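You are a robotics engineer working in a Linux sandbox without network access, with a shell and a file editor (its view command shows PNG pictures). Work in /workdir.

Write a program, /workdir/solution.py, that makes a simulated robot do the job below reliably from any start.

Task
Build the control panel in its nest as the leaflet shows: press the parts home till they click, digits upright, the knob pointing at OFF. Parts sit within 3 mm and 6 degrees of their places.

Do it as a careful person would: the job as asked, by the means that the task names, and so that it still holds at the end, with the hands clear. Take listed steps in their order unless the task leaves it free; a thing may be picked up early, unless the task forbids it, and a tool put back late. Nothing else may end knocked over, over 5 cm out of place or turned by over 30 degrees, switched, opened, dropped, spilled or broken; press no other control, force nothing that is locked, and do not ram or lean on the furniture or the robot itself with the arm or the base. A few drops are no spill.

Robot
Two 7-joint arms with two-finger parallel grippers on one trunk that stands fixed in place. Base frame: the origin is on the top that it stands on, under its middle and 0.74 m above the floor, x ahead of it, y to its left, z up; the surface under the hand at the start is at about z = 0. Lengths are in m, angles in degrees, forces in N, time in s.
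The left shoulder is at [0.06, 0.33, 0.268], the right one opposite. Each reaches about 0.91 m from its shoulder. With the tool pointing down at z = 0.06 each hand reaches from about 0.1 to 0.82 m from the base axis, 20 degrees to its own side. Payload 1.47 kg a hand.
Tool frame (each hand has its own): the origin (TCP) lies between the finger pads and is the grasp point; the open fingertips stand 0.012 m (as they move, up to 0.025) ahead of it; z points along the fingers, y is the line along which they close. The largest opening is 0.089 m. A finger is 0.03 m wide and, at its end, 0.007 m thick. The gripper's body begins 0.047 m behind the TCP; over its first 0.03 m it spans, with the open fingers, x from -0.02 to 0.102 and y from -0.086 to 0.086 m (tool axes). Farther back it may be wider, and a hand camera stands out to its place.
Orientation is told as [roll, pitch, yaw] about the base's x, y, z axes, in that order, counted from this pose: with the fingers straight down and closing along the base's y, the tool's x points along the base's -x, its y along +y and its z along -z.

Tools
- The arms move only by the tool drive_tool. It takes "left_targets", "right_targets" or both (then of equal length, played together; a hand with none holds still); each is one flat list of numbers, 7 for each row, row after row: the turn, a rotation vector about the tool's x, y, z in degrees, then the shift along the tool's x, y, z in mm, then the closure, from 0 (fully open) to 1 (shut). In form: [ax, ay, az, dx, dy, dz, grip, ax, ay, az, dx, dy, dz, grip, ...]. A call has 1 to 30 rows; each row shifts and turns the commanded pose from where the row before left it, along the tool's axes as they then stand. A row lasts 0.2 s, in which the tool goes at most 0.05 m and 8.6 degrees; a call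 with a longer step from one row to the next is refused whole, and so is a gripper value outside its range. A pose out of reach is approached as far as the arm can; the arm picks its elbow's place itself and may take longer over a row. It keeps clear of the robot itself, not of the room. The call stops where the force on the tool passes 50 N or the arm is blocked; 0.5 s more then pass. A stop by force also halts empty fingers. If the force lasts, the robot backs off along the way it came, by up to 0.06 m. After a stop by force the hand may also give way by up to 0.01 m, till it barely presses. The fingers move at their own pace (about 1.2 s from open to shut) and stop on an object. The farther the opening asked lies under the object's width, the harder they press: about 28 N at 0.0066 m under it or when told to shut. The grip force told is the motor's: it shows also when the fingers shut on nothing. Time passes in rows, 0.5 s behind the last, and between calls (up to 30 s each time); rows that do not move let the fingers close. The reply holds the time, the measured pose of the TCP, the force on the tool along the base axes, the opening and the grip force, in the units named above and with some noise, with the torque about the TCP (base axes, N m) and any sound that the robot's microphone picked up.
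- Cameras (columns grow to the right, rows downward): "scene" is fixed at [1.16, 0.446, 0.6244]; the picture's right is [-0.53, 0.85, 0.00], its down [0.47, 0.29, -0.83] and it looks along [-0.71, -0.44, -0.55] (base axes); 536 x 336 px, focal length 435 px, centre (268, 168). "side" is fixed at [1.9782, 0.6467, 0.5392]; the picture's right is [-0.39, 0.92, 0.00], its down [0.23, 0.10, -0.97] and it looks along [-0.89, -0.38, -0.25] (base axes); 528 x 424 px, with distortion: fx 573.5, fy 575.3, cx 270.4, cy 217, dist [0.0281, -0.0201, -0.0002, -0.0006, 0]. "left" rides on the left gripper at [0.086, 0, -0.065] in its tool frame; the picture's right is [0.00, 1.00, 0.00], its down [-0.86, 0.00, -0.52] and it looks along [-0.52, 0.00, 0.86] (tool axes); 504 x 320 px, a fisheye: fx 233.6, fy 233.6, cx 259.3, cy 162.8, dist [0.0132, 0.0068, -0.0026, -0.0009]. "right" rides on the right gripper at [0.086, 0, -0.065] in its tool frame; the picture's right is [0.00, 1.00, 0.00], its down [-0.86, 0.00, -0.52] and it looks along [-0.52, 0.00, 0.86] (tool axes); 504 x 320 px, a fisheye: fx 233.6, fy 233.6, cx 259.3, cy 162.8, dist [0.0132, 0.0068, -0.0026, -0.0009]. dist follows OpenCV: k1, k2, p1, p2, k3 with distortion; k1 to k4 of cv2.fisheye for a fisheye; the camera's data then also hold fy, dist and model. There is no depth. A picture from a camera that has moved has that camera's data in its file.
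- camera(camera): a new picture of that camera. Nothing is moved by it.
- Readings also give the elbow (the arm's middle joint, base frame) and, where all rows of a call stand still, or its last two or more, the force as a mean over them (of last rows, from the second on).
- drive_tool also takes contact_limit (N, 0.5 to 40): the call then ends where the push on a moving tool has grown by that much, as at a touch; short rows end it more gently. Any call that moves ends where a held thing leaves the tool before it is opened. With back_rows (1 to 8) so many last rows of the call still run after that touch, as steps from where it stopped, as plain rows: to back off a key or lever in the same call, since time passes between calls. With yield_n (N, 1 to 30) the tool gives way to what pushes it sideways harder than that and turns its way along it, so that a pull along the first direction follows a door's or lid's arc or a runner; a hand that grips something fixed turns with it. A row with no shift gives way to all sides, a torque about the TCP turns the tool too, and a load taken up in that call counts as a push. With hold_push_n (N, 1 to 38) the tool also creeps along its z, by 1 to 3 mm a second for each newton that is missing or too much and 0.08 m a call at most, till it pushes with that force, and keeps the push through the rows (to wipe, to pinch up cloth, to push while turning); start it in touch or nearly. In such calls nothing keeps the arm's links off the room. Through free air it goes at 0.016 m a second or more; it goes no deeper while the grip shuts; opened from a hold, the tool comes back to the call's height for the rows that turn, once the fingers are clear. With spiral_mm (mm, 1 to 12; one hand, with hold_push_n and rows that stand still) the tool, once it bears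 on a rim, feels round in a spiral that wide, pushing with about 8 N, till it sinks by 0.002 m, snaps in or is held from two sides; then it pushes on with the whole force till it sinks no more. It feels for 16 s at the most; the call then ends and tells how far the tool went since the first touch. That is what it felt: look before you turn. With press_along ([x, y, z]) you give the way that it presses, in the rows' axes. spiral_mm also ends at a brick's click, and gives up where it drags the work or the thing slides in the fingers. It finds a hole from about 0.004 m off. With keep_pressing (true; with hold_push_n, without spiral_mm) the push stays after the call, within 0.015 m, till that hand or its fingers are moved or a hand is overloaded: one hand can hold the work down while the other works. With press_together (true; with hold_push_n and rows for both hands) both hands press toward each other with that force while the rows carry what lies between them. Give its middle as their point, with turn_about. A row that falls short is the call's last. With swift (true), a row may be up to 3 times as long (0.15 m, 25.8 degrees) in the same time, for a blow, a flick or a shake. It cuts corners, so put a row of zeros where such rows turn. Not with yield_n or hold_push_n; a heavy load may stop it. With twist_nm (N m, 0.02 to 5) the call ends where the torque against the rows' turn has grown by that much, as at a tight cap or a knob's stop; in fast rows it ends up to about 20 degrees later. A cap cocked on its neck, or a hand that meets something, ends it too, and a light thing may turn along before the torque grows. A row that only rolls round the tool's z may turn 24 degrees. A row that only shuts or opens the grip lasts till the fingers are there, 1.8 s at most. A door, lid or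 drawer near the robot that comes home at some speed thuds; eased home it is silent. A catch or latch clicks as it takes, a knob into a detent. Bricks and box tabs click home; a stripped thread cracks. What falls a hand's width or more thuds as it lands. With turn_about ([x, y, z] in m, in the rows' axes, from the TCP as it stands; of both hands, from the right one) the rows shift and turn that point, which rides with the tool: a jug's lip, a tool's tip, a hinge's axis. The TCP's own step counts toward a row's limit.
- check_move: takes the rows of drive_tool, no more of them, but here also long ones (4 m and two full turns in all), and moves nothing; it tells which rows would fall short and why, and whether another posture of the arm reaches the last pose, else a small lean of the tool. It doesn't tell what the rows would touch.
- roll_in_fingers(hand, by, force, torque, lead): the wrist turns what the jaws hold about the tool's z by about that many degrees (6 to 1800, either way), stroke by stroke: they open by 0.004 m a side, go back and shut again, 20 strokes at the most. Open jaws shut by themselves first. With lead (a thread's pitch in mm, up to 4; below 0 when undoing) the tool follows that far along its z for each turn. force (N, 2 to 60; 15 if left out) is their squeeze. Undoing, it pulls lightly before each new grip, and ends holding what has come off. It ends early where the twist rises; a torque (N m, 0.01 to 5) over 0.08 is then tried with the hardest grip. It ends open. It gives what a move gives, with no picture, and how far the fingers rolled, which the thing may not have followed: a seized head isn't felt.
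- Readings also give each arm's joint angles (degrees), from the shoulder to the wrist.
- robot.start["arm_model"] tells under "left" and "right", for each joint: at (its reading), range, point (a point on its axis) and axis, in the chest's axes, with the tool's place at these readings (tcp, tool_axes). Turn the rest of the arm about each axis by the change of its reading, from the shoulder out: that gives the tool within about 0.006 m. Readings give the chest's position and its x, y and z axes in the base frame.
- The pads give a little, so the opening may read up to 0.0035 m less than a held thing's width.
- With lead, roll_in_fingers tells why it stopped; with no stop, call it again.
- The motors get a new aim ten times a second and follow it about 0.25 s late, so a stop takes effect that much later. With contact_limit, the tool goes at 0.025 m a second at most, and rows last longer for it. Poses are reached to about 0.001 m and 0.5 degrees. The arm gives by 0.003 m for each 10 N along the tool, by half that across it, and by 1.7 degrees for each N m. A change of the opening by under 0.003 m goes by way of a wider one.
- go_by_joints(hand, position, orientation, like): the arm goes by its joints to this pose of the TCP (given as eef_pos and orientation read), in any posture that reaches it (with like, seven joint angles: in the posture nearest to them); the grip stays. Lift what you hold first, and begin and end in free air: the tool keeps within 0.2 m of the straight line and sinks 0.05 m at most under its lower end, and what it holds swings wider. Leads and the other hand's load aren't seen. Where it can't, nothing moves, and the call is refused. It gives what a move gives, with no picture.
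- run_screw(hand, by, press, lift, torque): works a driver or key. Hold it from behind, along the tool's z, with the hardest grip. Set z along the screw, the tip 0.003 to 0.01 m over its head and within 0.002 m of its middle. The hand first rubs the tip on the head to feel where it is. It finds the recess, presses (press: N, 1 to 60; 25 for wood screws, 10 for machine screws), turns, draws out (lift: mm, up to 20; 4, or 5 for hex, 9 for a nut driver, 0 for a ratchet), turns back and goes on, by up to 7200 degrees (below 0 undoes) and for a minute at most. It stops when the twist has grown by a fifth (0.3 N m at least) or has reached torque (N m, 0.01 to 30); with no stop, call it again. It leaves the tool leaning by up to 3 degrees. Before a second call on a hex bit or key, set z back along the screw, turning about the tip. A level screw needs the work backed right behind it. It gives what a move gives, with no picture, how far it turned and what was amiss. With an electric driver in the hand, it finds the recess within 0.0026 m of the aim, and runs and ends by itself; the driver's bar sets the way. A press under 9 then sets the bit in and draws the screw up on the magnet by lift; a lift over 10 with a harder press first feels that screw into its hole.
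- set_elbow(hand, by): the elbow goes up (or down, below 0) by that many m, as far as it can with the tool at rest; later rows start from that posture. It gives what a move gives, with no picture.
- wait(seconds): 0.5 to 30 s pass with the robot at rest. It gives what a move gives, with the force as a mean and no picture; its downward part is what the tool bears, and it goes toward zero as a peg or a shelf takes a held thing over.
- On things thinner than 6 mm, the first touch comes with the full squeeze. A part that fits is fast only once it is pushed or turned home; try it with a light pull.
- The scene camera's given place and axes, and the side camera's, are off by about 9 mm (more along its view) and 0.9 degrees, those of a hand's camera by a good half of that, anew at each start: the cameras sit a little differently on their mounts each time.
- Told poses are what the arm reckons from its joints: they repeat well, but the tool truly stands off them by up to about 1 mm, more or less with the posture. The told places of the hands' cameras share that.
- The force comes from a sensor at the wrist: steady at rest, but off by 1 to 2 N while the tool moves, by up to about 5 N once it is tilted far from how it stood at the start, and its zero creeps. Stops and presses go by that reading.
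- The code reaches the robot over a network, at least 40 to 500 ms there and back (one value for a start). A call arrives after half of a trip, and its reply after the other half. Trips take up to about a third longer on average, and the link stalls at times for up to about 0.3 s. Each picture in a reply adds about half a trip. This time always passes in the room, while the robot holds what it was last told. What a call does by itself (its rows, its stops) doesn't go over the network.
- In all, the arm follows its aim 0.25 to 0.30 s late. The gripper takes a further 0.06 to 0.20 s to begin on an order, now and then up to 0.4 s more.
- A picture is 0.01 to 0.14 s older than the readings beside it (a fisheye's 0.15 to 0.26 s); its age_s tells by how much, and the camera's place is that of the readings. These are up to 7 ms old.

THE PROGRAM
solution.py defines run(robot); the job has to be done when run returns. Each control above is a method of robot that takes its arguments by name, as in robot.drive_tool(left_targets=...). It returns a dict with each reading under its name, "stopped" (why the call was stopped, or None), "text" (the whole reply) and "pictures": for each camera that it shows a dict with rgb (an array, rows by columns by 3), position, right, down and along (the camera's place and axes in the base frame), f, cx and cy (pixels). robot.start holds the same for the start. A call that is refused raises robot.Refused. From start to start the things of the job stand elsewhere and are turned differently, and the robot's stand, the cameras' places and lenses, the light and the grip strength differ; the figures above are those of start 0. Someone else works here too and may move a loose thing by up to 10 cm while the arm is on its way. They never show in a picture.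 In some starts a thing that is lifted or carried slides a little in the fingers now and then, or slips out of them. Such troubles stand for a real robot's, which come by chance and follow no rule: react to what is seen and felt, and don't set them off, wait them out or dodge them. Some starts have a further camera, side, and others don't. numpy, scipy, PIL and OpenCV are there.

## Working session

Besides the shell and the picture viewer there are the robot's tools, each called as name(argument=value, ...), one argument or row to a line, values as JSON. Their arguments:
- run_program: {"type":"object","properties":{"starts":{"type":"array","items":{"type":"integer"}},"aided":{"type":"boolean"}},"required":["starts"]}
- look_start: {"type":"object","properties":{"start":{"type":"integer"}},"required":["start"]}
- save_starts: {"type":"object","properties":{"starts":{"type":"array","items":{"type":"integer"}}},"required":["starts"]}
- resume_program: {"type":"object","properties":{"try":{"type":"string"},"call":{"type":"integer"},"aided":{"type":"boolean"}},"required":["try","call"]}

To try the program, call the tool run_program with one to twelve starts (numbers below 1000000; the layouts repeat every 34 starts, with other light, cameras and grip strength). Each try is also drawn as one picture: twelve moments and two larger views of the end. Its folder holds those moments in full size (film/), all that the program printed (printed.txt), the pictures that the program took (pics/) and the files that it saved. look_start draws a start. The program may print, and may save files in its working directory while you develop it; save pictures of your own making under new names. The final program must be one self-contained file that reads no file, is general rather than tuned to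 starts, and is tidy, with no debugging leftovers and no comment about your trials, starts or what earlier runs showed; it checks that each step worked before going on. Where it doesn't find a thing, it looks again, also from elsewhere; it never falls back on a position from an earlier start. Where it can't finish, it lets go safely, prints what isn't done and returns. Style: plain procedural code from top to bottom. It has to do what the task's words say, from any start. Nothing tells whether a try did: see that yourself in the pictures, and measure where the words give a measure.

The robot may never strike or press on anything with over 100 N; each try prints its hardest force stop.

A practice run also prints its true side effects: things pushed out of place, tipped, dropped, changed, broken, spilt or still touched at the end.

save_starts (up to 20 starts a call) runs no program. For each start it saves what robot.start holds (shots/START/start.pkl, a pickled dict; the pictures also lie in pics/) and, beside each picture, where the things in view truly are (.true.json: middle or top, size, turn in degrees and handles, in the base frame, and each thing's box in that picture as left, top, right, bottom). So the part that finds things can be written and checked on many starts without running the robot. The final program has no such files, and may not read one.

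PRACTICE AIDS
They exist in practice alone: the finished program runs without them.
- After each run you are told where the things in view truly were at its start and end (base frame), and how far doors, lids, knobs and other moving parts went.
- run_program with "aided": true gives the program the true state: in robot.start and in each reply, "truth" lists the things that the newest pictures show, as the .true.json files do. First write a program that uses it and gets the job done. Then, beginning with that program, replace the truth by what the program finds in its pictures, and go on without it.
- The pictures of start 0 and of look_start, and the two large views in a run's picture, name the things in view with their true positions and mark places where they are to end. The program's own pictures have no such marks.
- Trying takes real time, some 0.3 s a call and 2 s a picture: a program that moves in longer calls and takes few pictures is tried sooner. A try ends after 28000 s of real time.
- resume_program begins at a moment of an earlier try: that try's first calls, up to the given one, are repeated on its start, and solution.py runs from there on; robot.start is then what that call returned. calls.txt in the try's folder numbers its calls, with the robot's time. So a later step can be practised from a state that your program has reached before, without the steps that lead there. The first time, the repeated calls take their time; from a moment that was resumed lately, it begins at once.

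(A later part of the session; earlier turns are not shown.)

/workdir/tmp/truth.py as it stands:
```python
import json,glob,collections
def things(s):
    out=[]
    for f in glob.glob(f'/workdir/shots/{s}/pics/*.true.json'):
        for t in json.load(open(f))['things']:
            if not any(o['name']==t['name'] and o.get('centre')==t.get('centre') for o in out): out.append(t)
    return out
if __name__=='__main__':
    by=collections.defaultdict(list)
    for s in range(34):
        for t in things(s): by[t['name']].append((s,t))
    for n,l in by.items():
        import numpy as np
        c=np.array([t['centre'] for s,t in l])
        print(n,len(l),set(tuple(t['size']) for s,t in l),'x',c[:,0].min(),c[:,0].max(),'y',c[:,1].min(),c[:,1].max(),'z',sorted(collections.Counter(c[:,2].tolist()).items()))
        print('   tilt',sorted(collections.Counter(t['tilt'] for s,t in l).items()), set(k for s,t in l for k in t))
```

```bash
cd /workdir; ls -R runs/003_start0 | head -70; cut -c1-900 runs/003_start0/printed.txt | head -70; cat runs/003_start0/calls.txt | cut -c1-200 | head
```

```text
runs/003_start0:
calls.txt
film
film.png
pics
pics.pkl
printed.txt
solution.py

runs/003_start0/film:
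00_0s.png
01_7s.png
02_7s.png
03_13s.png
04_18s.png
05_18s.png
06_23s.png
07_23s.png
08_30s.png
09_35s.png
10_35s.png
11_36s.png

runs/003_start0/pics:
000_left.json
000_left.png
000_right.json
000_right.png
000_scene.json
000_scene.png
000_side.json
000_side.png
002_right.json
002_right.png
007_right.json
007_right.png
010_right.json
010_right.png
012_right.json
012_right.png
014_right.json
014_right.png
017_right.json
017_right.png
019_right.json
019_right.png
021_right.json
021_right.png
023_right.json
023_right.png
027_right.json
027_right.png
030_right.json
030_right.png
032_right.json
032_right.png
035_right.json
035_right.png
037_right.json
037_right.png
040_right.json
040_right.png
0.48572802543640137
time: 1.1
left_eef_pos: [0.3557, 0.1643, 0.3268]
left_orientation: [-0.1, 0.0, 0.1]
left_wrist_force: [-0.1, 0.1, -0.1]
left_wrist_torque: [-0.01, -0.01, 0.0]
left_width: 0.0888
left_gripper_force: 0.0
left_joint angles: [61.7, -30.7, -24.6, 126.2, -12.3, 82.3, -138.0]
left_elbow: [0.0281, 0.4361, 0.5439]
right_eef_pos: [0.4493, -0.2006, 0.2497]
right_orientation: [-0.1, 0.1, 0.0]
right_wrist_force: [-0.3, -0.4, 0.1]
right_wrist_torque: [0.07, -0.05, 0.01]
right_width: 0.0888
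right_gripper_force: 0.0
right_joint angles: [83.9, -24.4, -57.5, 125.1, -21.8, 70.1, -143.3]
right_elbow: [0.094, -0.4289, 0.5469]
right joints allow a turn about the tool's z of: [330.0, -60.0]
chest position: [0.0001, 0.0002, 0.2679]
chest axes: [[1.0, 0.0, 0.0], [0.0, 1.0, 0.0], [0.0, 0.0, 1.0]]
{'stopped': None, 'time': 1.1, 'left_eef_pos': [0.3557, 0.1643, 0.3268], 'left_orientation': [-0.1, 0.0, 0.1], 'left_wrist_force': [-0.1, 0.1, -0.1], 'left_wrist_torque': [-0.01, -0.01, 0.0], 'left_width': 0.0888, 'left_gripper_force': 0.0, 'left_joint angles': [61.7, -30.7, -24.6, 126.2, -12.3, 82.3, -138.0], 'left_elbow': [0.0281, 0.4361, 0.5439], 'right_eef_pos': [0.4493, -0.2006, 0.2497], 'right_orientation': [-0.1, 0.1, 0.0], 'right_wrist_force': [-0.3, -0.4, 0.1], 'right_wrist_torque': [0.07, -0.05, 0.01], 'right_width': 0.0888, 'right_gripper_force': 0.0, 'right_joint angles': [83.9, -24.4, -57.5, 125.1, -21.8, 70.1, -143.3], 'right_elbow': [0.094, -0.4289, 0.5469], "right joints allow a turn about the tool's z of": [330.0, -60.0], 'chest position': [0.0001, 0.0002, 0.2679], 'chest axes': [[1.0, 0.0, 0.0], [0.0, 1.0, 0.0], [0.0, 0.0, 1.0]]} []
1.1631953716278076
taken ['stopped', 'text', 'taken', 'truth', 'pictures']
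[{'name': 'panel housing', 'centre': [0.525, 0.169, 0.015], 'size': [0.29, 0.058, 0.03], 'yaw': 46.0, 'tilt': 0, 'foot_top_z': [0.0, 0.03]}, {'name': 'circuit board', 'centre': [0.699, -0.175, 0.031], 'size': [0.283, 0.051, 0.041], 'yaw': 177.0, 'tilt': 3, 'foot_top_z': [0.004, 0.058]}, {'name': 'light ring', 'centre': [0.701, -0.074, 0.013], 'size': [0.042, 0.042, 0.026], 'yaw': -120.0, 'tilt': 0, 'foot_top_z': [0.0, 0.026]}, {'name': 'relay', 'centre': [0.727, 0.159, 0.009], 'size': [0.016, 0.018, 0.017], 'yaw': -49.0, 'tilt': 0, 'foot_top_z': [0.0, 0.017]}, {'name': 'relay', 'centre': [0.714, 0.117, 0.009], 'size': [0.016, 0.018, 0.017], 'yaw': -13.0, 'tilt': 0, 'foot_top_z': [0.0, 0.017]}, {'name': 'display module', 'centre': [0.665, -0.277, 0.01], 'size': [0.044, 0.02, 0.02], 'yaw': 65.0, 'tilt': 0, 'foot_top_z': [0.0, 0.02]}, {'name': 'buzzer', 'centre': [0.858, -0.034, 0.009], 'si
{'stopped': None, 'text': 'every row is in reach', 'every row is in reach': '', 'truth': [{'name': 'panel housing', 'centre': [0.525, 0.169, 0.015], 'size': [0.29, 0.058, 0.03], 'yaw': 46.0, 'tilt': 0, 'foot_top_z': [0.0, 0.03]}, {'name': 'circuit board', 'centre': [0.699, -0.175, 0.031], 'size': [0.283, 0.051, 0.041], 'yaw': 177.0, 'tilt': 3, 'foot_top_z': [0.004, 0.058]}, {'name': 'light ring', 'centre': [0.701, -0.074, 0.013], 'size': [0.042, 0.042, 0.026], 'yaw': -120.0, 'tilt': 0, 'foot_top_z': [0.0, 0.026]}, {'name': 'relay', 'centre': [0.727, 0.159, 0.009], 'size': [0.016, 0.018, 0.017], 'yaw': -49.0, 'tilt': 0, 'foot_top_z': [0.0, 0.017]}, {'name': 'relay', 'centre': [0.714, 0.117, 0.009], 'size': [0.016, 0.018, 0.017], 'yaw': -13.0, 'tilt': 0, 'foot_top_z': [0.0, 0.017]}, {'name': 'display module', 'centre': [0.665, -0.277, 0.01], 'size': [0.044, 0.02, 0.02], 'yaw': 65.0, 'tilt'
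{'stopped': None, 'text': 'right hand would fall short: row 1, 2 (row 1: joint 7 at its end (1 is at the shoulder); short by 0.0 m and 94.0 degrees; another posture of the arm reaches the last pose)', 'right hand would fall short': 'row 1, 2 (row 1: joint 7 at its end (1 is at the shoulder); short by 0.0 m and 94.0 degrees; another posture of the arm reaches the last pose)', 'truth': [{'name': 'panel housing', 'centre': [0.525, 0.169, 0.015], 'size': [0.29, 0.058, 0.03], 'yaw': 46.0, 'tilt': 0, 'foot_top_z': [0.0, 0.03]}, {'name': 'circuit board', 'centre': [0.699, -0.175, 0.031], 'size': [0.283, 0.051, 0.041], 'yaw': 177.0, 'tilt': 3, 'foot_top_z': [0.004, 0.058]}, {'name': 'light ring', 'centre': [0.701, -0.074, 0.013], 'size': [0.042, 0.042, 0.026], 'yaw': -120.0, 'tilt': 0, 'foot_top_z': [0.0, 0.026]}, {'name': 'relay', 'centre': [0.727, 0.159, 0.009], 'size': [0.016, 0.018, 0.017], 
{'stopped': None, 'text': 'right hand would fall short: row 1 (row 1: joint 1 at its end (1 is at the shoulder); short by 0.162 m and 0.0 degrees; no clear posture reaches the last pose from here)', 'right hand would fall short': 'row 1 (row 1: joint 1 at its end (1 is at the shoulder); short by 0.162 m and 0.0 degrees; no clear posture reaches the last pose from here)', 'truth': [{'name': 'panel housing', 'centre': [0.525, 0.169, 0.015], 'size': [0.29, 0.058, 0.03], 'yaw': 46.0, 'tilt': 0, 'foot_top_z': [0.0, 0.03]}, {'name': 'circuit board', 'centre': [0.699, -0.175, 0.031], 'size': [0.283, 0.051, 0.041], 'yaw': 177.0, 'tilt': 3, 'foot_top_z': [0.004, 0.058]}, {'name': 'light ring', 'centre': [0.701, -0.074, 0.013], 'size': [0.042, 0.042, 0.026], 'yaw': -120.0, 'tilt': 0, 'foot_top_z': [0.0, 0.026]}, {'name': 'relay', 'centre': [0.727, 0.159, 0.009], 'size': [0.016, 0.018, 0.017], 'yaw
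[0.3404, -0.4939, 0.2725] [0.1, -24.7, -90.2] [31.5, -46.9, -33.5, 143.6, -48.4, 85.0, -74.5] 4.8
[0.4296, -0.4945, 0.2713] [-0.2, -25.4, -89.8] [39.1, -26.4, -42.5, 130.6, -44.7, 75.1, -76.2] 6.9
[0.5197, -0.4939, 0.273] [0.1, -25.1, -90.0] [46.2, -3.1, -54.3, 115.0, -30.1, 66.1, -85.9] 8.4
[0.6098, -0.4933, 0.2716] [0.0, -24.8, -90.1] [34.9, 22.2, -51.1, 94.6, -7.7, 65.4, -100.2] 10.1
[0.3414, -0.4242, 0.1717] [0.1, -25.0, -90.0] [39.9, -41.1, -37.7, 156.1, -51.1, 73.3, -57.2] 13.2
[0.4286, -0.4246, 0.1721] [0.1, -25.0, -90.0] [47.7, -19.5, -47.0, 141.6, -45.4, 62.3, -61.8] 15.3
[0.5204, -0.4249, 0.1722] [0.0, -25.0, -90.0] [50.1, 5.9, -52.8, 125.1, -25.7, 53.1, -76.6] 16.8
[0.6101, -0.4241, 0.172] [-0.1, -25.0, -90.0] [40.3, 26.9, -47.8, 104.8, -6.5, 54.9, -90.3] 18.1
[0.6004, -0.1683, 0.1013] [0.0, 0.3, -90.0] [45.4, 30.2, -33.2, 103.3, 20.7, 52.5, -87.0] 23.1
[0.6997, -0.1682, 0.0997] [0.0, -0.3, -90.1] [32.4, 48.7, -28.3, 71.8, 22.8, 65.0, -87.2] 24.8
[0.761, -0.1675, 0.1] [-0.1, 0.2, -89.9] [17.9, 72.9, -23.3, 24.5, 22.6, 84.5, -81.7] 27.1
[0.6657, -0.2746, 0.0911] [-0.1, -0.2, -90.0] [34.8, 41.6, -38.2, 90.2, 28.6, 58.4, -101.7] 29.8
[0.2999, -0.2091, 0.0985] [0.3, -0.2, -90.0] [55.2, -32.1, -32.4, 166.0, -24.4, 44.5, -45.1] 32.5
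STOP stopped in row 3 (right hand): the arm was blocked (forearm on something outside); the commanded pose is now the measured one
[0.2402, -0.2044, 0.1006] [0.6, -0.9, -90.1] [51.0, -45.2, -19.7, 174.6, -19.4, 50.7, -40.4] 35.4
1 1.1 s drive_tool
2 1.2 s camera
3 1.4 s check_move
4 1.5 s check_move
5 1.7 s check_move
6 4.8 s drive_tool
7 4.9 s camera
8 6.9 s drive_tool
9 7.0 s camera
10 8.4 s drive_tool
```

View /workdir/runs/003_start0/film.png

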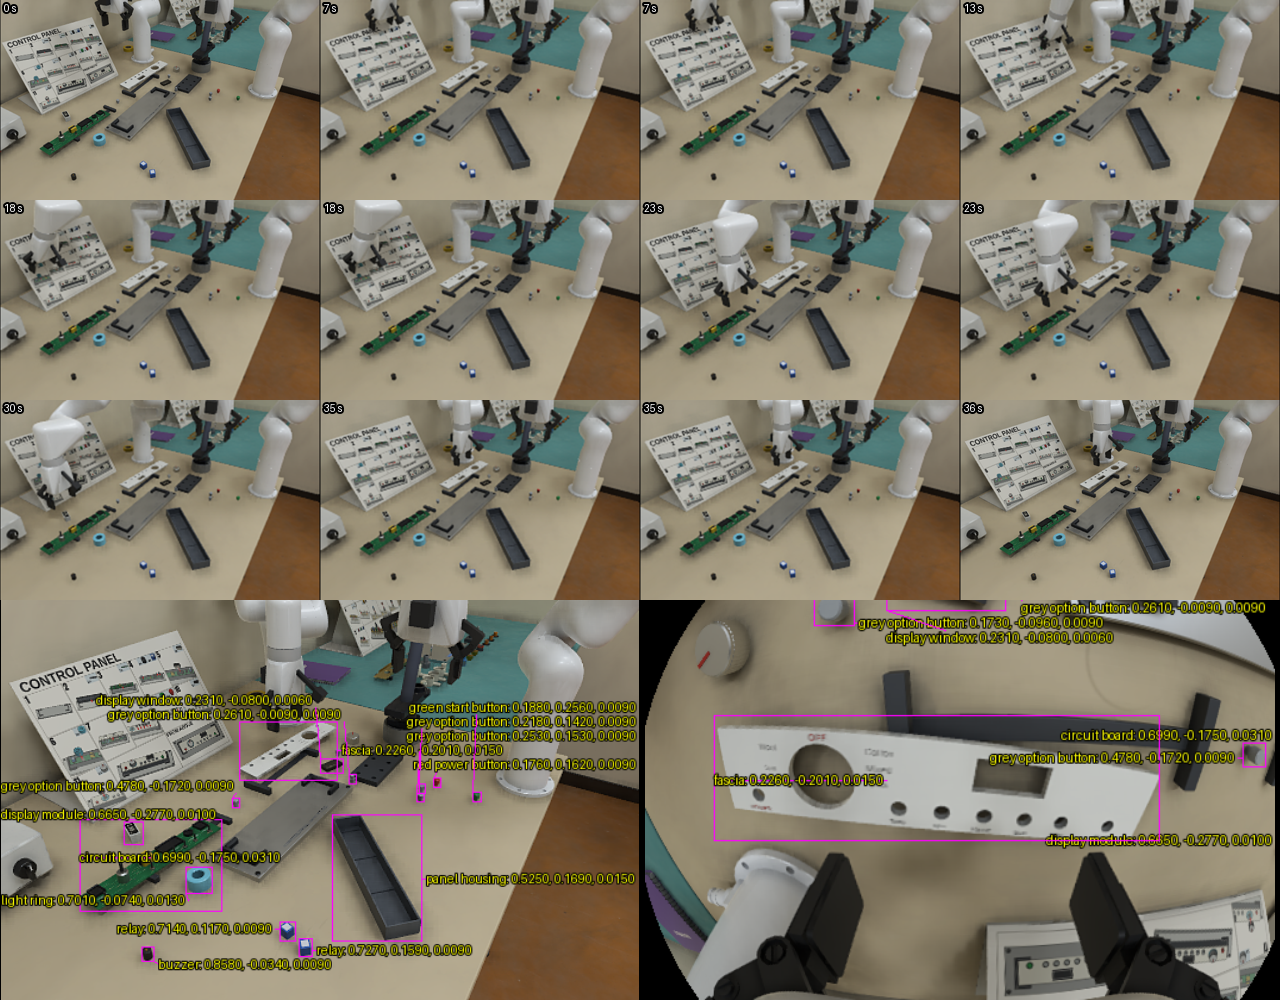

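```bash
cd /workdir; cat > tmp/show.py <<'E'
import pickle, cv2, numpy as np, sys
def mont(ims,cols,out,scale=1.0):
    ims=[cv2.resize(i,None,fx=scale,fy=scale,interpolation=cv2.INTER_CUBIC) for i in ims]
    H=max(i.shape[0] for i in ims);W=max(i.shape[1] for i in ims)
    ims=[np.pad(i,((0,H-i.shape[0]),(0,W-i.shape[1]),(0,0))) for i in ims]
    while len(ims)%cols: ims.append(ims[0]*0)
    cv2.imwrite(out,np.vstack([np.hstack(ims[i:i+cols]) for i in range(0,len(ims),cols)])[:,:,::-1],[cv2.IMWRITE_JPEG_QUALITY,92])
E
python3 -c "
import sys; sys.path.insert(0,'tmp')
from show import *
P=pickle.load(open('runs/003_start0/pics.pkl','rb'))
L=[p['rgb'][::-1,::-1][60:,60:440].copy() for p in P if p['tag']=='leaf']
mont([L[i] for i in (2,0,7,4,6,5)],2,'tmp/a.jpg',2.3)
"
```

```text
(no output)
```

View /workdir/tmp/a.jpg

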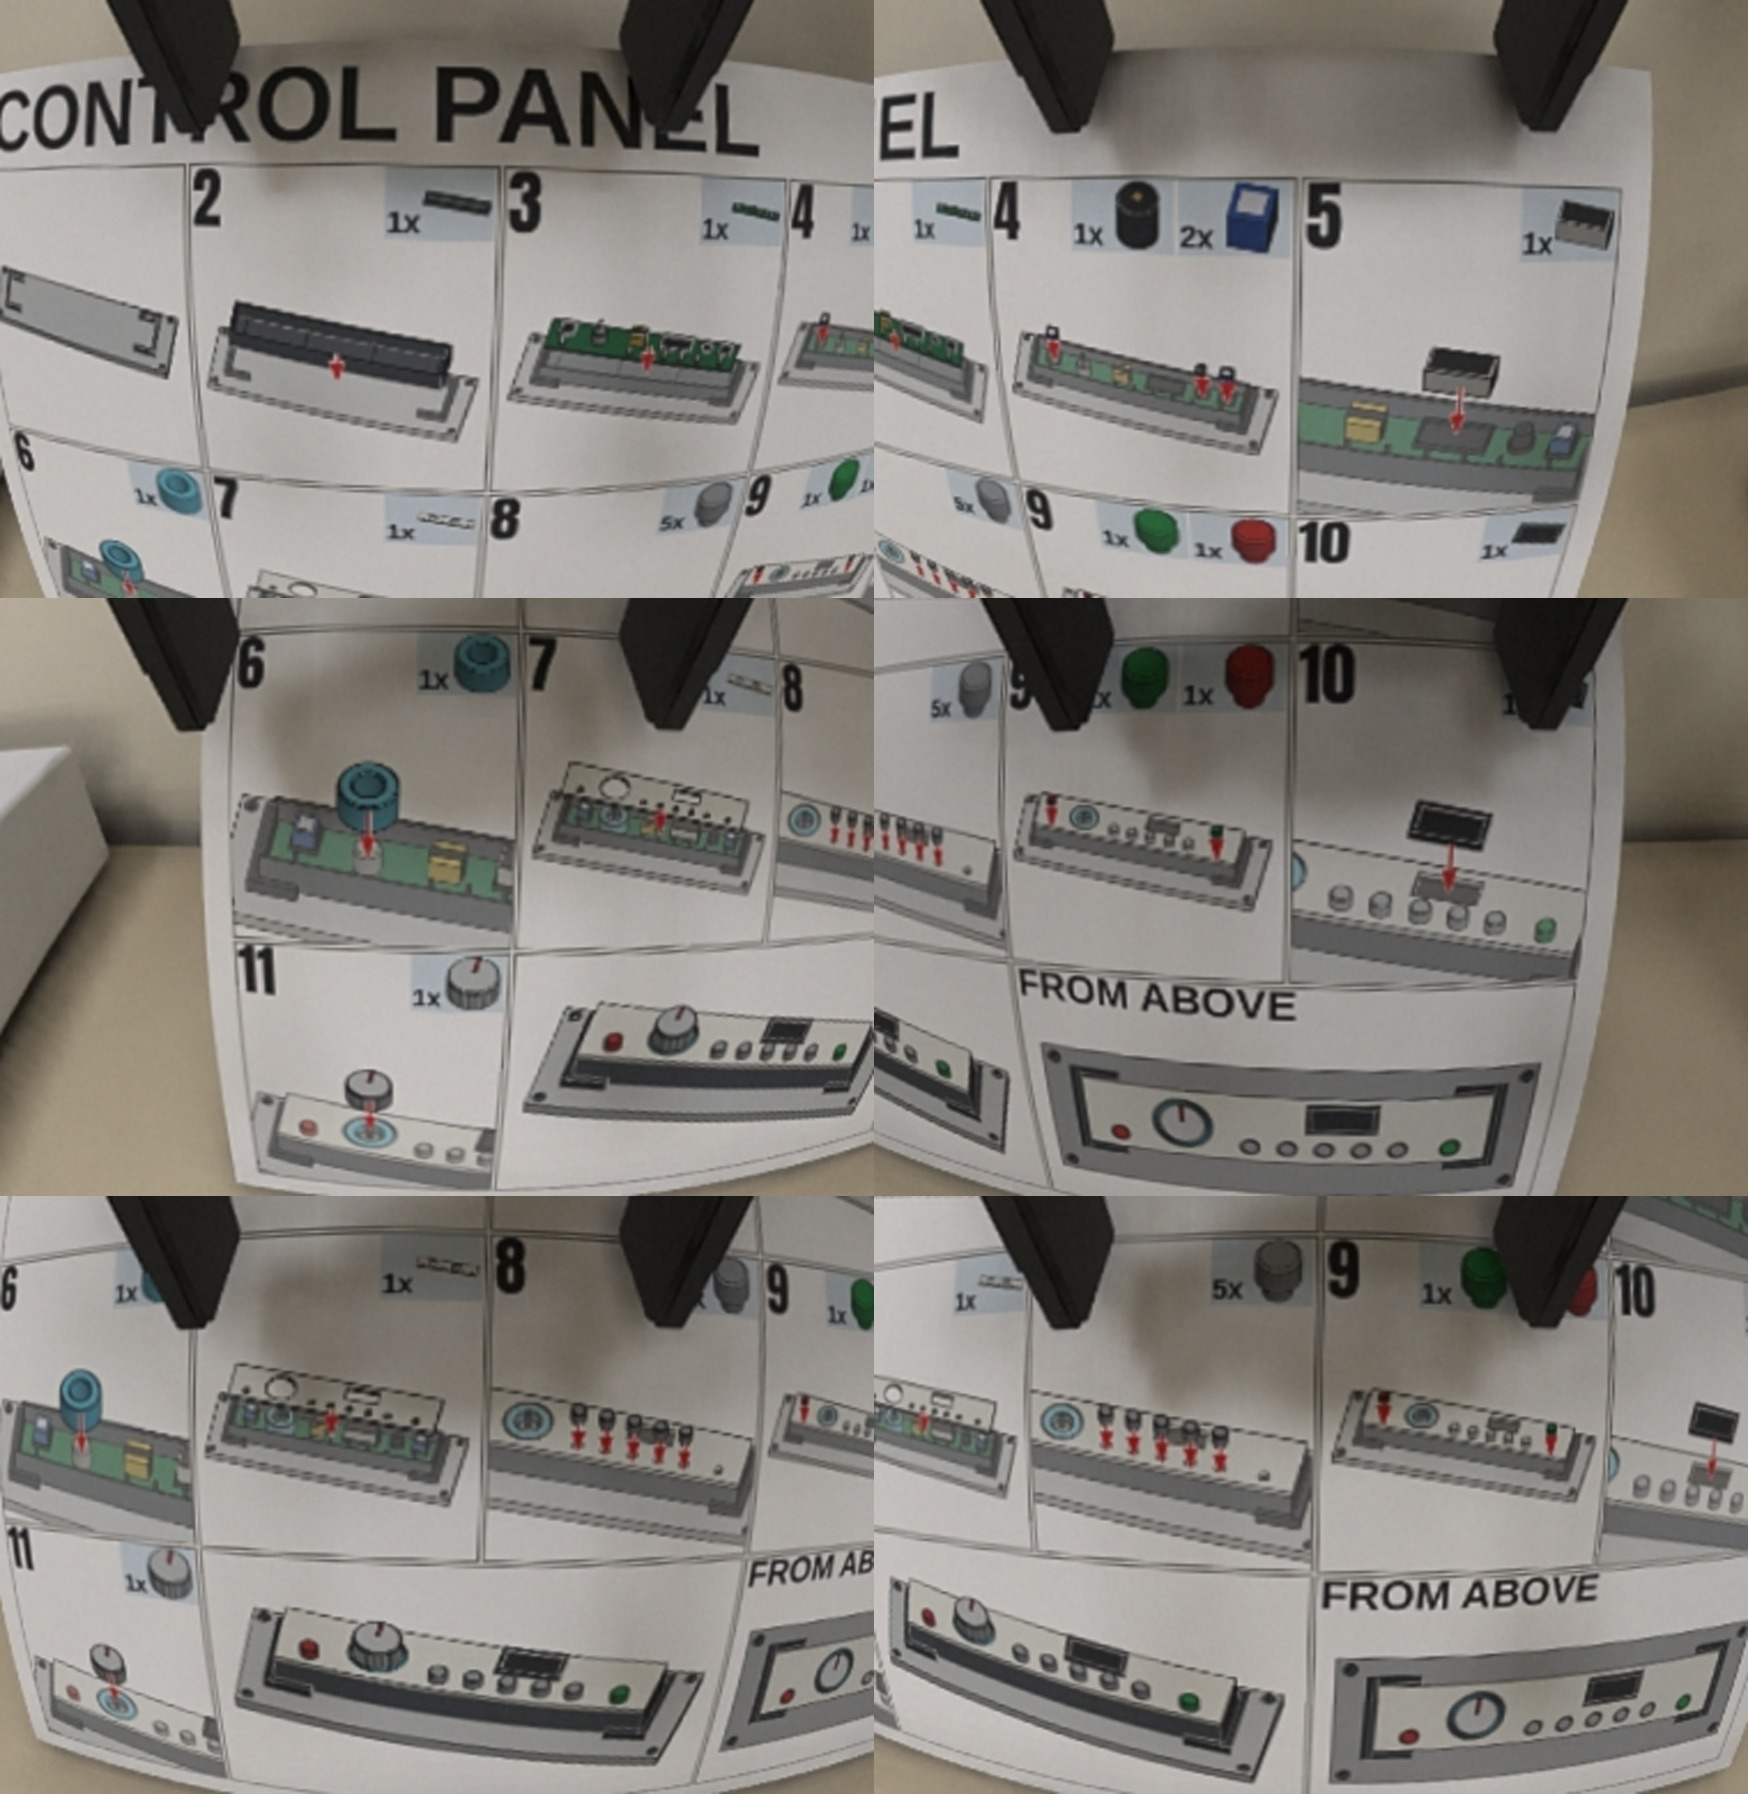

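```bash
cd /workdir
python3 -c "
import sys; sys.path.insert(0,'tmp')
from show import *
P=pickle.load(open('runs/003_start0/pics.pkl','rb'))
L=[p['rgb'][40:260,60:440].copy() for p in P if p['tag']=='part']
mont([L[i] for i in (0,2,3,4)],2,'tmp/a.jpg',2.3)
"
```

```text
(no output)
```

View /workdir/tmp/a.jpg

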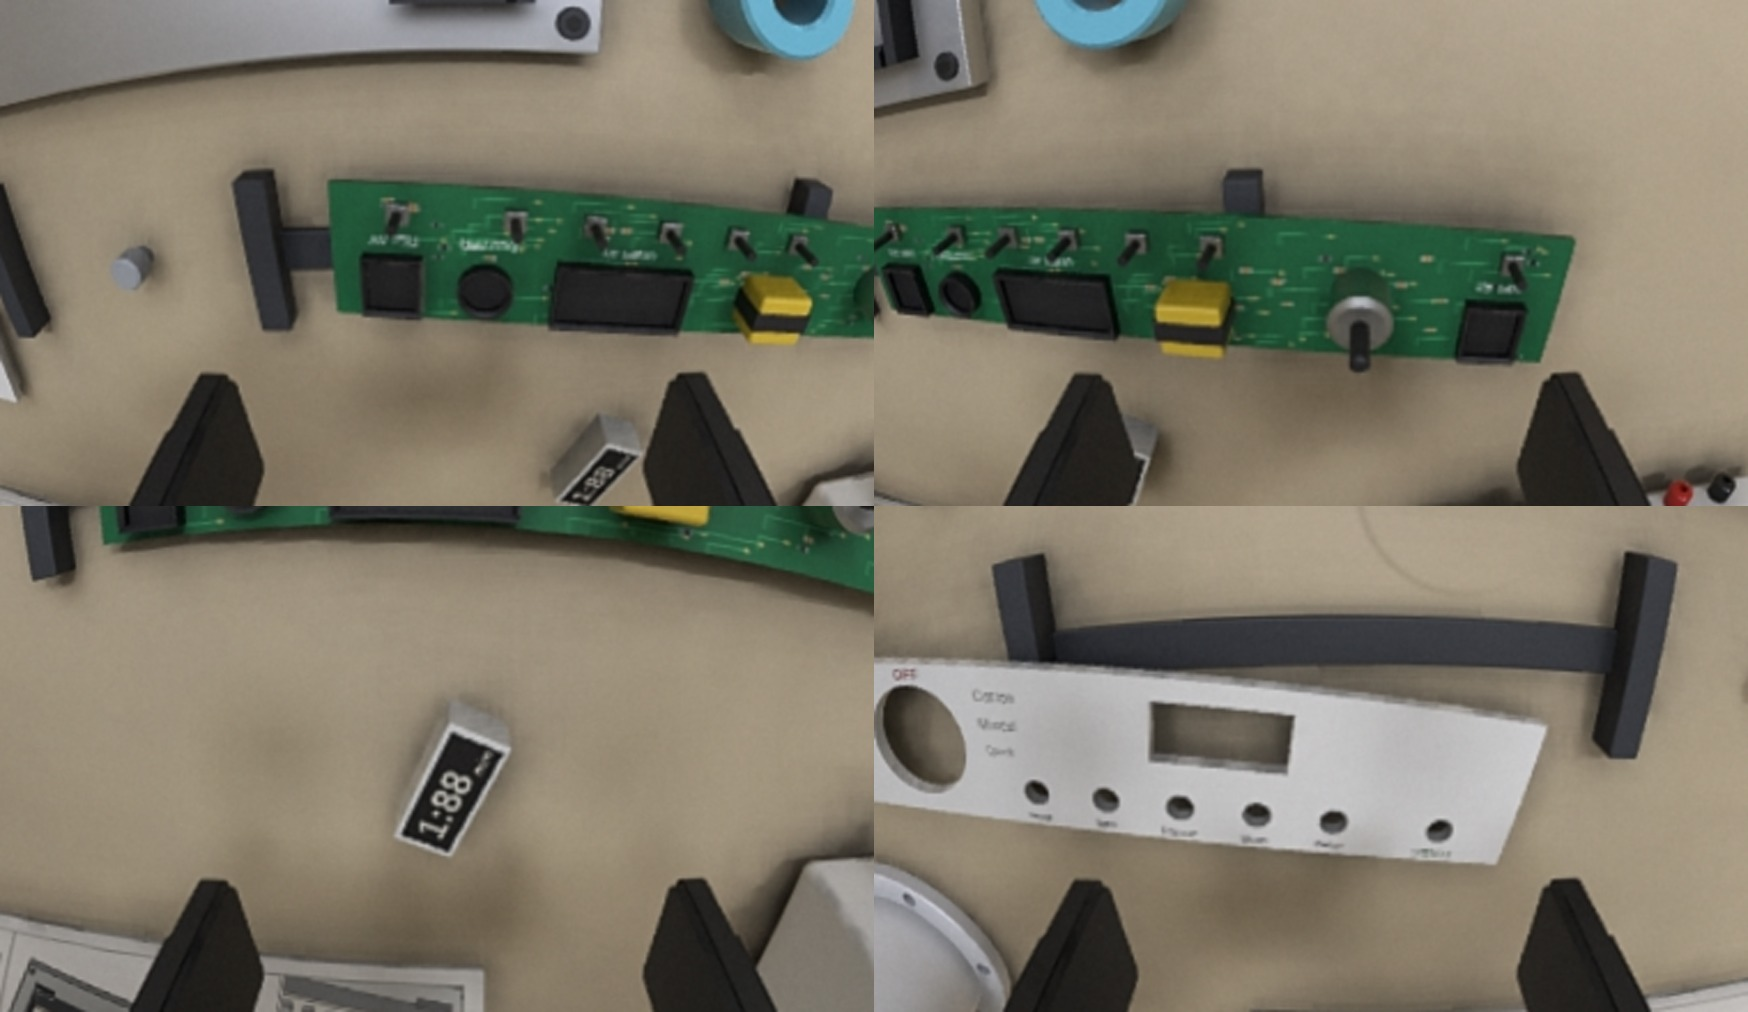

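```bash
cd /workdir; cat > tmp/far.py <<'E'
import sys; sys.path.insert(0,'tmp')
from truth import things
import numpy as np
for s in range(34):
    o=[]
    for t in things(s):
        c=np.array(t['centre'])
        d=min(np.linalg.norm(c-[0.06,sg*0.33,0.268]) for sg in (1,-1))
        r=min(np.linalg.norm(c[:2]-[0.06,sg*0.33]) for sg in (1,-1))
        n=t['name'].split()[0]+t['name'].split()[-1][0]
        if r>0.72: o.append(f"{n} r{r:.2f} d{d:.3f}")
        if c[0]<0.13 or r<0.17: o.append(f"{n} near{c[:2]}")
        if t['tilt']>9: o.append(f"{n} tilt{t['tilt']}")
    print(s,'; '.join(o))
E
python3 tmp/far.py
```

```text
0 buzzerb r0.85 d0.890; greyb tilt180; greenb near[0.188 0.256]
1 relayr r0.80 d0.839; fasciaf tilt14; greenb near[0.138 0.199]
2 greyb near[0.119 0.157]; greyb near[ 0.095 -0.123]
3 lightr r0.76 d0.804; relayr r0.75 d0.790; buzzerb r0.77 d0.811; greyb near[ 0.121 -0.069]
4 relayr r0.76 d0.799; relayr r0.77 d0.814; buzzerb r0.73 d0.773; greenb near[0.122 0.002]; displayw near[0.184 0.306]
5 greyb near[-0.004  0.215]; greyb near[0.109 0.026]; programk near[0.148 0.213]
6 circuitb r0.77 d0.808; relayr r0.74 d0.780; fasciaf tilt11; greyb near[ 0.078 -0.141]; greyb near[ 0.079 -0.046]
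7 
8 circuitb tilt24; relayr r0.86 d0.900; displaym r0.76 d0.804; fasciaf tilt15; greyb near[ 0.077 -0.029]
9 lightr r0.76 d0.802; relayr r0.75 d0.790; buzzerb r0.80 d0.840; redb tilt180; greenb near[0.074 0.096]
10 relayr r0.83 d0.869; greyb tilt180; greenb near[0.184 0.26 ]
11 displaym r0.80 d0.839; greyb near[ 0.092 -0.032]; greenb near[0.129 0.168]
12 displaym r0.78 d0.822; redb near[0.192 0.23 ]; greyb near[0.15  0.213]; greyb near[ 0.107 -0.109]
13 lightr r0.74 d0.779; displaym r0.77 d0.808; buzzerb r0.82 d0.860; fasciaf tilt12; greenb near[ 0.113 -0.13 ]
14 greyb near[0.108 0.151]; greenb tilt90
15 lightr r0.84 d0.882; buzzerb r0.79 d0.827; fasciaf tilt11
16 panelh near[0.119 0.03 ]; circuitb tilt15; relayr near[0.172 0.231]; relayr near[0.159 0.449]; displayw near[ 0.188 -0.241]
17 lightr r0.85 d0.892; relayr r0.75 d0.797; relayr r0.87 d0.904; displaym r0.80 d0.843; greyb near[0.095 0.088]
18 circuitb tilt15; lightr r0.78 d0.820; displaym r0.73 d0.774; displayw near[ 0.102 -0.18 ]
19 circuitb r0.79 d0.826; circuitb tilt17; lightr r0.76 d0.803; relayr r0.81 d0.847; displaym r0.80 d0.838; greyb near[0.083 0.015]
20 relayr r0.81 d0.848; buzzerb r0.85 d0.889; greyb near[0.105 0.084]; displayw near[0.141 0.212]
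21 circuitb tilt11; buzzerb r0.74 d0.782; greenb near[-0.015  0.09 ]; displayw near[ 0.09  -0.015]
22 lightr r0.86 d0.898; relayr r0.83 d0.869; relayr r0.78 d0.824; displaym r0.76 d0.799; greyb tilt90; greyb near[ 0.142 -0.195]; greenb near[0.129 0.058]
23 lightr r0.77 d0.807; relayr r0.73 d0.776; buzzerb r0.81 d0.853; fasciaf tilt13; greyb near[0.165 0.237]; greyb near[0.139 0.198]; displayw near[ 0.128 -0.063]
24 circuitb tilt13; lightr r0.77 d0.811; relayr r0.73 d0.775; buzzerb r0.78 d0.821; fasciaf tilt16; redb near[0.093 0.123]; greenb near[ 0.067 -0.059]
25 relayr r0.73 d0.776; displaym r0.73 d0.774; greyb near[ 0.149 -0.211]; greyb near[ 0.077 -0.056]
26 lightr near[0.149 0.387]; displaym near[0.013 0.156]; buzzerb near[0.166 0.25 ]; fasciaf tilt10; redb tilt90; greyb near[ 0.125 -0.186]; greyb near[ 0.217 -0.39 ]; greyb near[0.048 0.063]; greenb near[ 0.092 -0.258]; displayw near[ 0.064 -0.162]
27 displaym r0.73 d0.774
28 lightr r0.74 d0.780; relayr r0.75 d0.796; displaym r0.79 d0.831
29 lightr r0.74 d0.787; displaym r0.82 d0.864; buzzerb r0.80 d0.844; greyb near[ 0.074 -0.206]; greyb near[ 0.102 -0.048]
30 lightr r0.74 d0.779; displaym r0.73 d0.774; redb near[0.099 0.141]; greyb near[ 0.044 -0.124]; greenb tilt180
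31 lightr r0.75 d0.794; relayr r0.81 d0.847
32 circuitb r0.74 d0.778; lightr r0.78 d0.817; relayr r0.72 d0.766; relayr r0.76 d0.805; displaym r0.87 d0.905
33 lightr r0.84 d0.878; fasciaf tilt13; redb near[0.026 0.123]; greyb tilt90; greenb near[0.161 0.234]
```

```bash
cd /workdir; cat > tmp/kin.py <<'E'
import pickle, numpy as np
from scipy.spatial.transform import Rotation as Rot
def load(s): return pickle.load(open(f'/workdir/shots/{s}/start.pkl','rb'))
def fk(m,q,chest=np.array([0,0,0.2679])):
    R=np.eye(3);t=chest.copy();P=[];A=[]
    for a,p,ax,qq in zip(m['at'],m['point'],m['axis'],q):
        p=np.array(p);ax=np.array(ax)/np.linalg.norm(ax)
        P.append(R@p+t);A.append(R@ax)
        Rj=Rot.from_rotvec(ax*np.radians(qq-a)).as_matrix()
        t=t+R@(p-Rj@p);R=R@Rj
    return np.array(P),np.array(A),R@np.array(m['tcp'])+t,R@np.array(m['tool_axes']).T
if __name__=='__main__':
    np.set_printoptions(precision=4,suppress=True)
    for h in ('right','left'):
        m=load(0)['arm_model'][h]
        print(*fk(m,[0]*7),sep='\n')
    m=load(0)['arm_model']['right']
    print(*fk(m,[51.0, -45.2, -19.7, 174.6, -19.4, 50.7, -40.4])[::2],sep='\n')
    print(*fk(m,[31.5, -46.9, -33.5, 143.6, -48.4, 85.0, -74.5])[::2],sep='\n')
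    for s in range(0,34):
        d=load(s); print(s,d['left_joint angles'],d['right_joint angles'],fk(d['arm_model']['left'],[0]*7)[2],fk(d['arm_model']['right'],[0]*7)[2])
E
python3 tmp/kin.py
```

```text
[[ 0.06   -0.33    0.2679]
 [ 0.06   -0.33    0.2679]
 [ 0.06   -0.33    0.5609]
 [ 0.1125 -0.3299  0.5609]
 [ 0.0351 -0.3299  0.9035]
 [ 0.0351 -0.3299  0.9035]
 [-0.0408 -0.33    1.0005]]
[[ 0.      0.      1.    ]
 [ 0.0001  1.      0.    ]
 [ 0.0001 -0.      1.    ]
 [ 0.      1.      0.0001]
 [ 0.0001  0.      1.    ]
 [ 0.0001  1.      0.    ]
 [ 0.0001 -0.      1.    ]]
[-0.0408 -0.33    1.1503]
[[-1.     -0.0001  0.0001]
 [ 0.0001 -1.     -0.    ]
 [ 0.0001 -0.      1.    ]]
[[ 0.06    0.33    0.2679]
 [ 0.06    0.33    0.2679]
 [ 0.06    0.33    0.5609]
 [ 0.1125  0.3299  0.5609]
 [ 0.035   0.33    0.9034]
 [ 0.035   0.33    0.9034]
 [-0.041   0.33    1.0003]]
[[ 0.      0.     -1.    ]
 [-0.      1.      0.    ]
 [ 0.0001 -0.     -1.    ]
 [-0.      1.      0.    ]
 [ 0.     -0.     -1.    ]
 [ 0.0001  1.      0.0001]
 [-0.      0.     -1.    ]]
[-0.041   0.3299  1.1501]
[[-1. -0.  0.]
 [ 0. -1. -0.]
 [ 0. -0.  1.]]
[[ 0.06   -0.33    0.2679]
 [ 0.06   -0.33    0.2679]
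 [-0.0709 -0.4916  0.4744]
 [-0.0352 -0.4756  0.5095]
 [ 0.1881 -0.2584  0.3474]
 [ 0.1881 -0.2584  0.3474]
 [ 0.2383 -0.2023  0.2498]]
[ 0.2397 -0.2048  0.1001]
[[ 0.06   -0.33    0.2679]
 [ 0.06   -0.33    0.2679]
 [-0.1225 -0.4418  0.4681]
 [-0.0818 -0.4508  0.5001]
 [ 0.2669 -0.4091  0.5049]
 [ 0.2669 -0.4091  0.5049]
 [ 0.3402 -0.4312  0.4083]]
[ 0.3404 -0.4937  0.2722]
0 [61.7, -30.7, -24.6, 126.2, -12.3, 82.3, -138.0] [80.5, -32.0, -47.0, 121.0, -23.0, 82.6, -138.6] [-0.041   0.3299  1.1501] [-0.0408 -0.33    1.1503]
1 [75.5, -21.0, -66.7, 117.4, -20.3, 72.3, -163.4] [83.3, -18.1, -50.7, 118.7, -14.4, 73.6, -141.7] [-0.0409  0.3301  1.1503] [-0.041  -0.3299  1.1502]
2 [72.5, -29.5, -43.5, 126.4, -20.4, 76.8, -142.1] [47.7, -18.2, -11.0, 124.0, -3.5, 73.9, -141.7] [-0.0409  0.3301  1.1502] [-0.041  -0.33    1.1501]
3 [36.5, -25.7, -16.6, 127.6, -7.4, 77.2, -157.1] [83.2, -21.2, -52.3, 125.2, -17.9, 69.2, -140.6] [-0.041   0.3299  1.1503] [-0.0408 -0.33    1.1503]
4 [35.1, -27.8, -16.0, 124.4, -7.4, 82.5, -158.3] [61.7, -24.3, -23.2, 121.7, -9.5, 80.9, -138.2] [-0.0409  0.33    1.1503] [-0.041  -0.33    1.1503]
5 [87.8, -65.5, -40.1, 124.6, -38.5, 109.6, -126.3] [20.8, 20.5, 15.8, 80.2, -5.5, 79.9, -143.4] [-0.0411  0.3301  1.1501] [-0.041  -0.33    1.1503]
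6 [36.4, -24.8, -15.8, 122.5, -6.7, 81.4, -157.0] [59.3, -25.1, -21.3, 119.5, -8.9, 84.2, -139.3] [-0.041   0.33    1.1503] [-0.041  -0.33    1.1503]
7 [60.8, -21.2, -21.6, 116.1, -7.7, 83.8, -138.6] [80.8, -29.7, -48.3, 122.6, -22.1, 78.9, -139.0] [-0.0408  0.3301  1.1503] [-0.041  -0.3298  1.1503]
8 [62.7, -42.6, -34.7, 124.5, -22.7, 92.4, -145.3] [83.4, -17.3, -51.4, 120.7, -14.3, 70.8, -142.0] [-0.0408  0.3301  1.1503] [-0.0409 -0.33    1.1502]
9 [43.9, -17.5, -7.2, 116.7, -2.2, 80.6, -142.6] [81.9, -26.3, -50.3, 124.0, -20.7, 74.5, -139.4] [-0.0413  0.33    1.1502] [-0.041  -0.3299  1.1502]
10 [48.2, -15.5, -9.9, 113.3, -2.7, 82.0, -140.9] [-57.7, -27.7, 44.2, 122.3, 19.3, 79.1, 159.1] [-0.041   0.33    1.1502] [-0.0409 -0.3299  1.1503]
11 [79.5, -50.8, -44.0, 127.3, -32.6, 93.4, -134.1] [26.0, -1.2, 5.9, 116.1, 0.2, 65.3, -148.2] [-0.0409  0.33    1.1502] [-0.0409 -0.3301  1.1503]
12 [78.8, -50.4, -45.3, 130.0, -33.3, 90.3, -134.2] [42.5, -12.9, -3.8, 119.4, -1.0, 73.5, -141.0] [-0.0411  0.3299  1.1502] [-0.0409 -0.3299  1.1501]
13 [80.3, -27.6, -56.3, 126.9, -24.1, 71.0, -144.4] [49.5, -16.7, -11.4, 116.8, -3.3, 79.6, -140.9] [-0.0411  0.3301  1.1502] [-0.0411 -0.3299  1.1503]
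14 [83.1, -34.7, -53.0, 130.8, -28.3, 73.7, -135.9] [45.2, -13.9, -6.7, 118.0, -1.7, 75.8, -140.9] [-0.0412  0.3301  1.1501] [-0.041  -0.33    1.1502]
15 [82.0, -47.1, -44.6, 123.4, -31.2, 93.5, -134.0] [44.5, -15.3, -6.9, 119.6, -1.9, 75.5, -141.6] [-0.0408  0.33    1.1502] [-0.041  -0.3301  1.1503]
16 [36.8, -25.0, -17.3, 132.0, -7.5, 72.1, -156.7] [62.6, -24.7, -24.3, 123.5, -10.1, 79.5, -137.8] [-0.0409  0.3299  1.1503] [-0.041  -0.33    1.1503]
17 [77.2, -52.5, -49.3, 129.3, -37.0, 90.8, -138.6] [37.8, -10.9, 1.4, 112.8, 0.3, 78.2, -140.8] [-0.041   0.3301  1.1502] [-0.041  -0.33    1.1503]
18 [38.9, -13.5, -14.1, 127.2, -3.6, 65.9, -153.4] [53.8, -21.4, -16.8, 123.7, -6.2, 76.9, -140.5] [-0.0411  0.33    1.1502] [-0.0411 -0.33    1.1501]
19 [-66.4, -24.4, 58.4, 122.9, 21.7, 71.8, 162.4] [40.5, -12.9, -2.1, 110.4, -0.5, 82.5, -141.6] [-0.041   0.3299  1.1502] [-0.0409 -0.33    1.1503]
20 [59.8, -38.9, -23.6, 126.9, -14.6, 89.6, -138.9] [25.7, -2.4, 5.7, 115.1, 0.3, 67.3, -148.7] [-0.0409  0.3299  1.1502] [-0.041  -0.33    1.1502]
21 [62.9, -49.6, -35.6, 129.7, -26.3, 93.3, -143.7] [35.8, -9.8, 4.0, 109.8, 0.7, 80.0, -140.4] [-0.0409  0.3299  1.1504] [-0.0411 -0.33    1.1502]
22 [75.7, -30.8, -52.2, 126.0, -24.7, 75.5, -145.5] [60.6, -21.6, -21.6, 117.0, -7.8, 83.2, -138.7] [-0.0412  0.33    1.1502] [-0.041  -0.3299  1.1503]
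23 [51.5, -37.1, -18.5, 127.9, -11.0, 87.8, -143.0] [47.9, -19.1, -11.1, 116.5, -3.6, 82.3, -142.0] [-0.041   0.3299  1.1504] [-0.0411 -0.3299  1.1503]
24 [80.0, -48.7, -46.2, 129.6, -33.0, 88.7, -133.8] [25.2, -3.4, 5.6, 114.7, 0.4, 68.7, -149.4] [-0.041   0.3301  1.1504] [-0.041  -0.3299  1.1502]
25 [77.2, -24.7, -52.1, 123.6, -20.2, 73.2, -146.2] [61.2, -24.1, -22.8, 120.9, -9.2, 81.7, -138.5] [-0.0411  0.3299  1.1502] [-0.0411 -0.33    1.1503]
26 [74.9, -33.7, -56.3, 125.9, -28.4, 76.2, -149.1] [60.4, -24.4, -22.1, 120.2, -9.0, 82.8, -138.8] [-0.0411  0.33    1.1504] [-0.0409 -0.33    1.1502]
27 [60.9, -22.0, -21.9, 117.9, -8.1, 82.6, -138.6] [72.6, -32.3, -59.3, 124.9, -28.5, 74.9, -154.3] [-0.0412  0.33    1.1501] [-0.0411 -0.3299  1.1502]
28 [53.3, -29.4, -18.6, 127.0, -9.1, 81.3, -141.5] [62.5, -26.8, -24.8, 125.6, -11.1, 79.2, -137.8] [-0.041   0.3299  1.1501] [-0.0409 -0.3299  1.1503]
29 [61.7, -28.7, -24.0, 123.0, -11.3, 83.6, -138.3] [83.4, -17.1, -50.7, 118.6, -13.8, 72.9, -142.0] [-0.0411  0.33    1.1502] [-0.041  -0.3301  1.1501]
30 [76.4, -19.9, -50.7, 120.9, -16.1, 72.6, -147.6] [66.5, -21.9, -39.1, 126.7, -14.3, 71.1, -145.8] [-0.041   0.3301  1.1502] [-0.041  -0.3299  1.1503]
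31 [37.0, -24.9, -17.0, 129.7, -7.4, 74.4, -156.6] [50.2, -19.2, -13.2, 122.2, -4.4, 76.6, -141.3] [-0.0411  0.3302  1.1502] [-0.0408 -0.33    1.1503]
32 [38.0, -19.8, -15.9, 128.2, -5.6, 71.1, -155.1] [59.1, -28.3, -22.1, 123.2, -10.4, 83.4, -139.4] [-0.0409  0.3301  1.1501] [-0.041  -0.3299  1.1502]
33 [68.4, -39.4, -50.1, 124.9, -29.4, 83.8, -150.8] [37.0, -6.5, -7.9, 118.2, -1.0, 68.2, -150.4] [-0.041   0.33    1.1502] [-0.0411 -0.3301  1.1502]
```

```bash
cd /workdir; python3 -c "
import sys; sys.path.insert(0,'tmp')
from show import *
from kin import load
mont([load(s)['pictures'][c]['rgb'] for s,c in ((26,'scene'),(26,'side'),(21,'scene'),(21,'side'),(16,'scene'),(28,'scene'))],2,'tmp/a.jpg',1.5)
"
```

```text
(no output)
```

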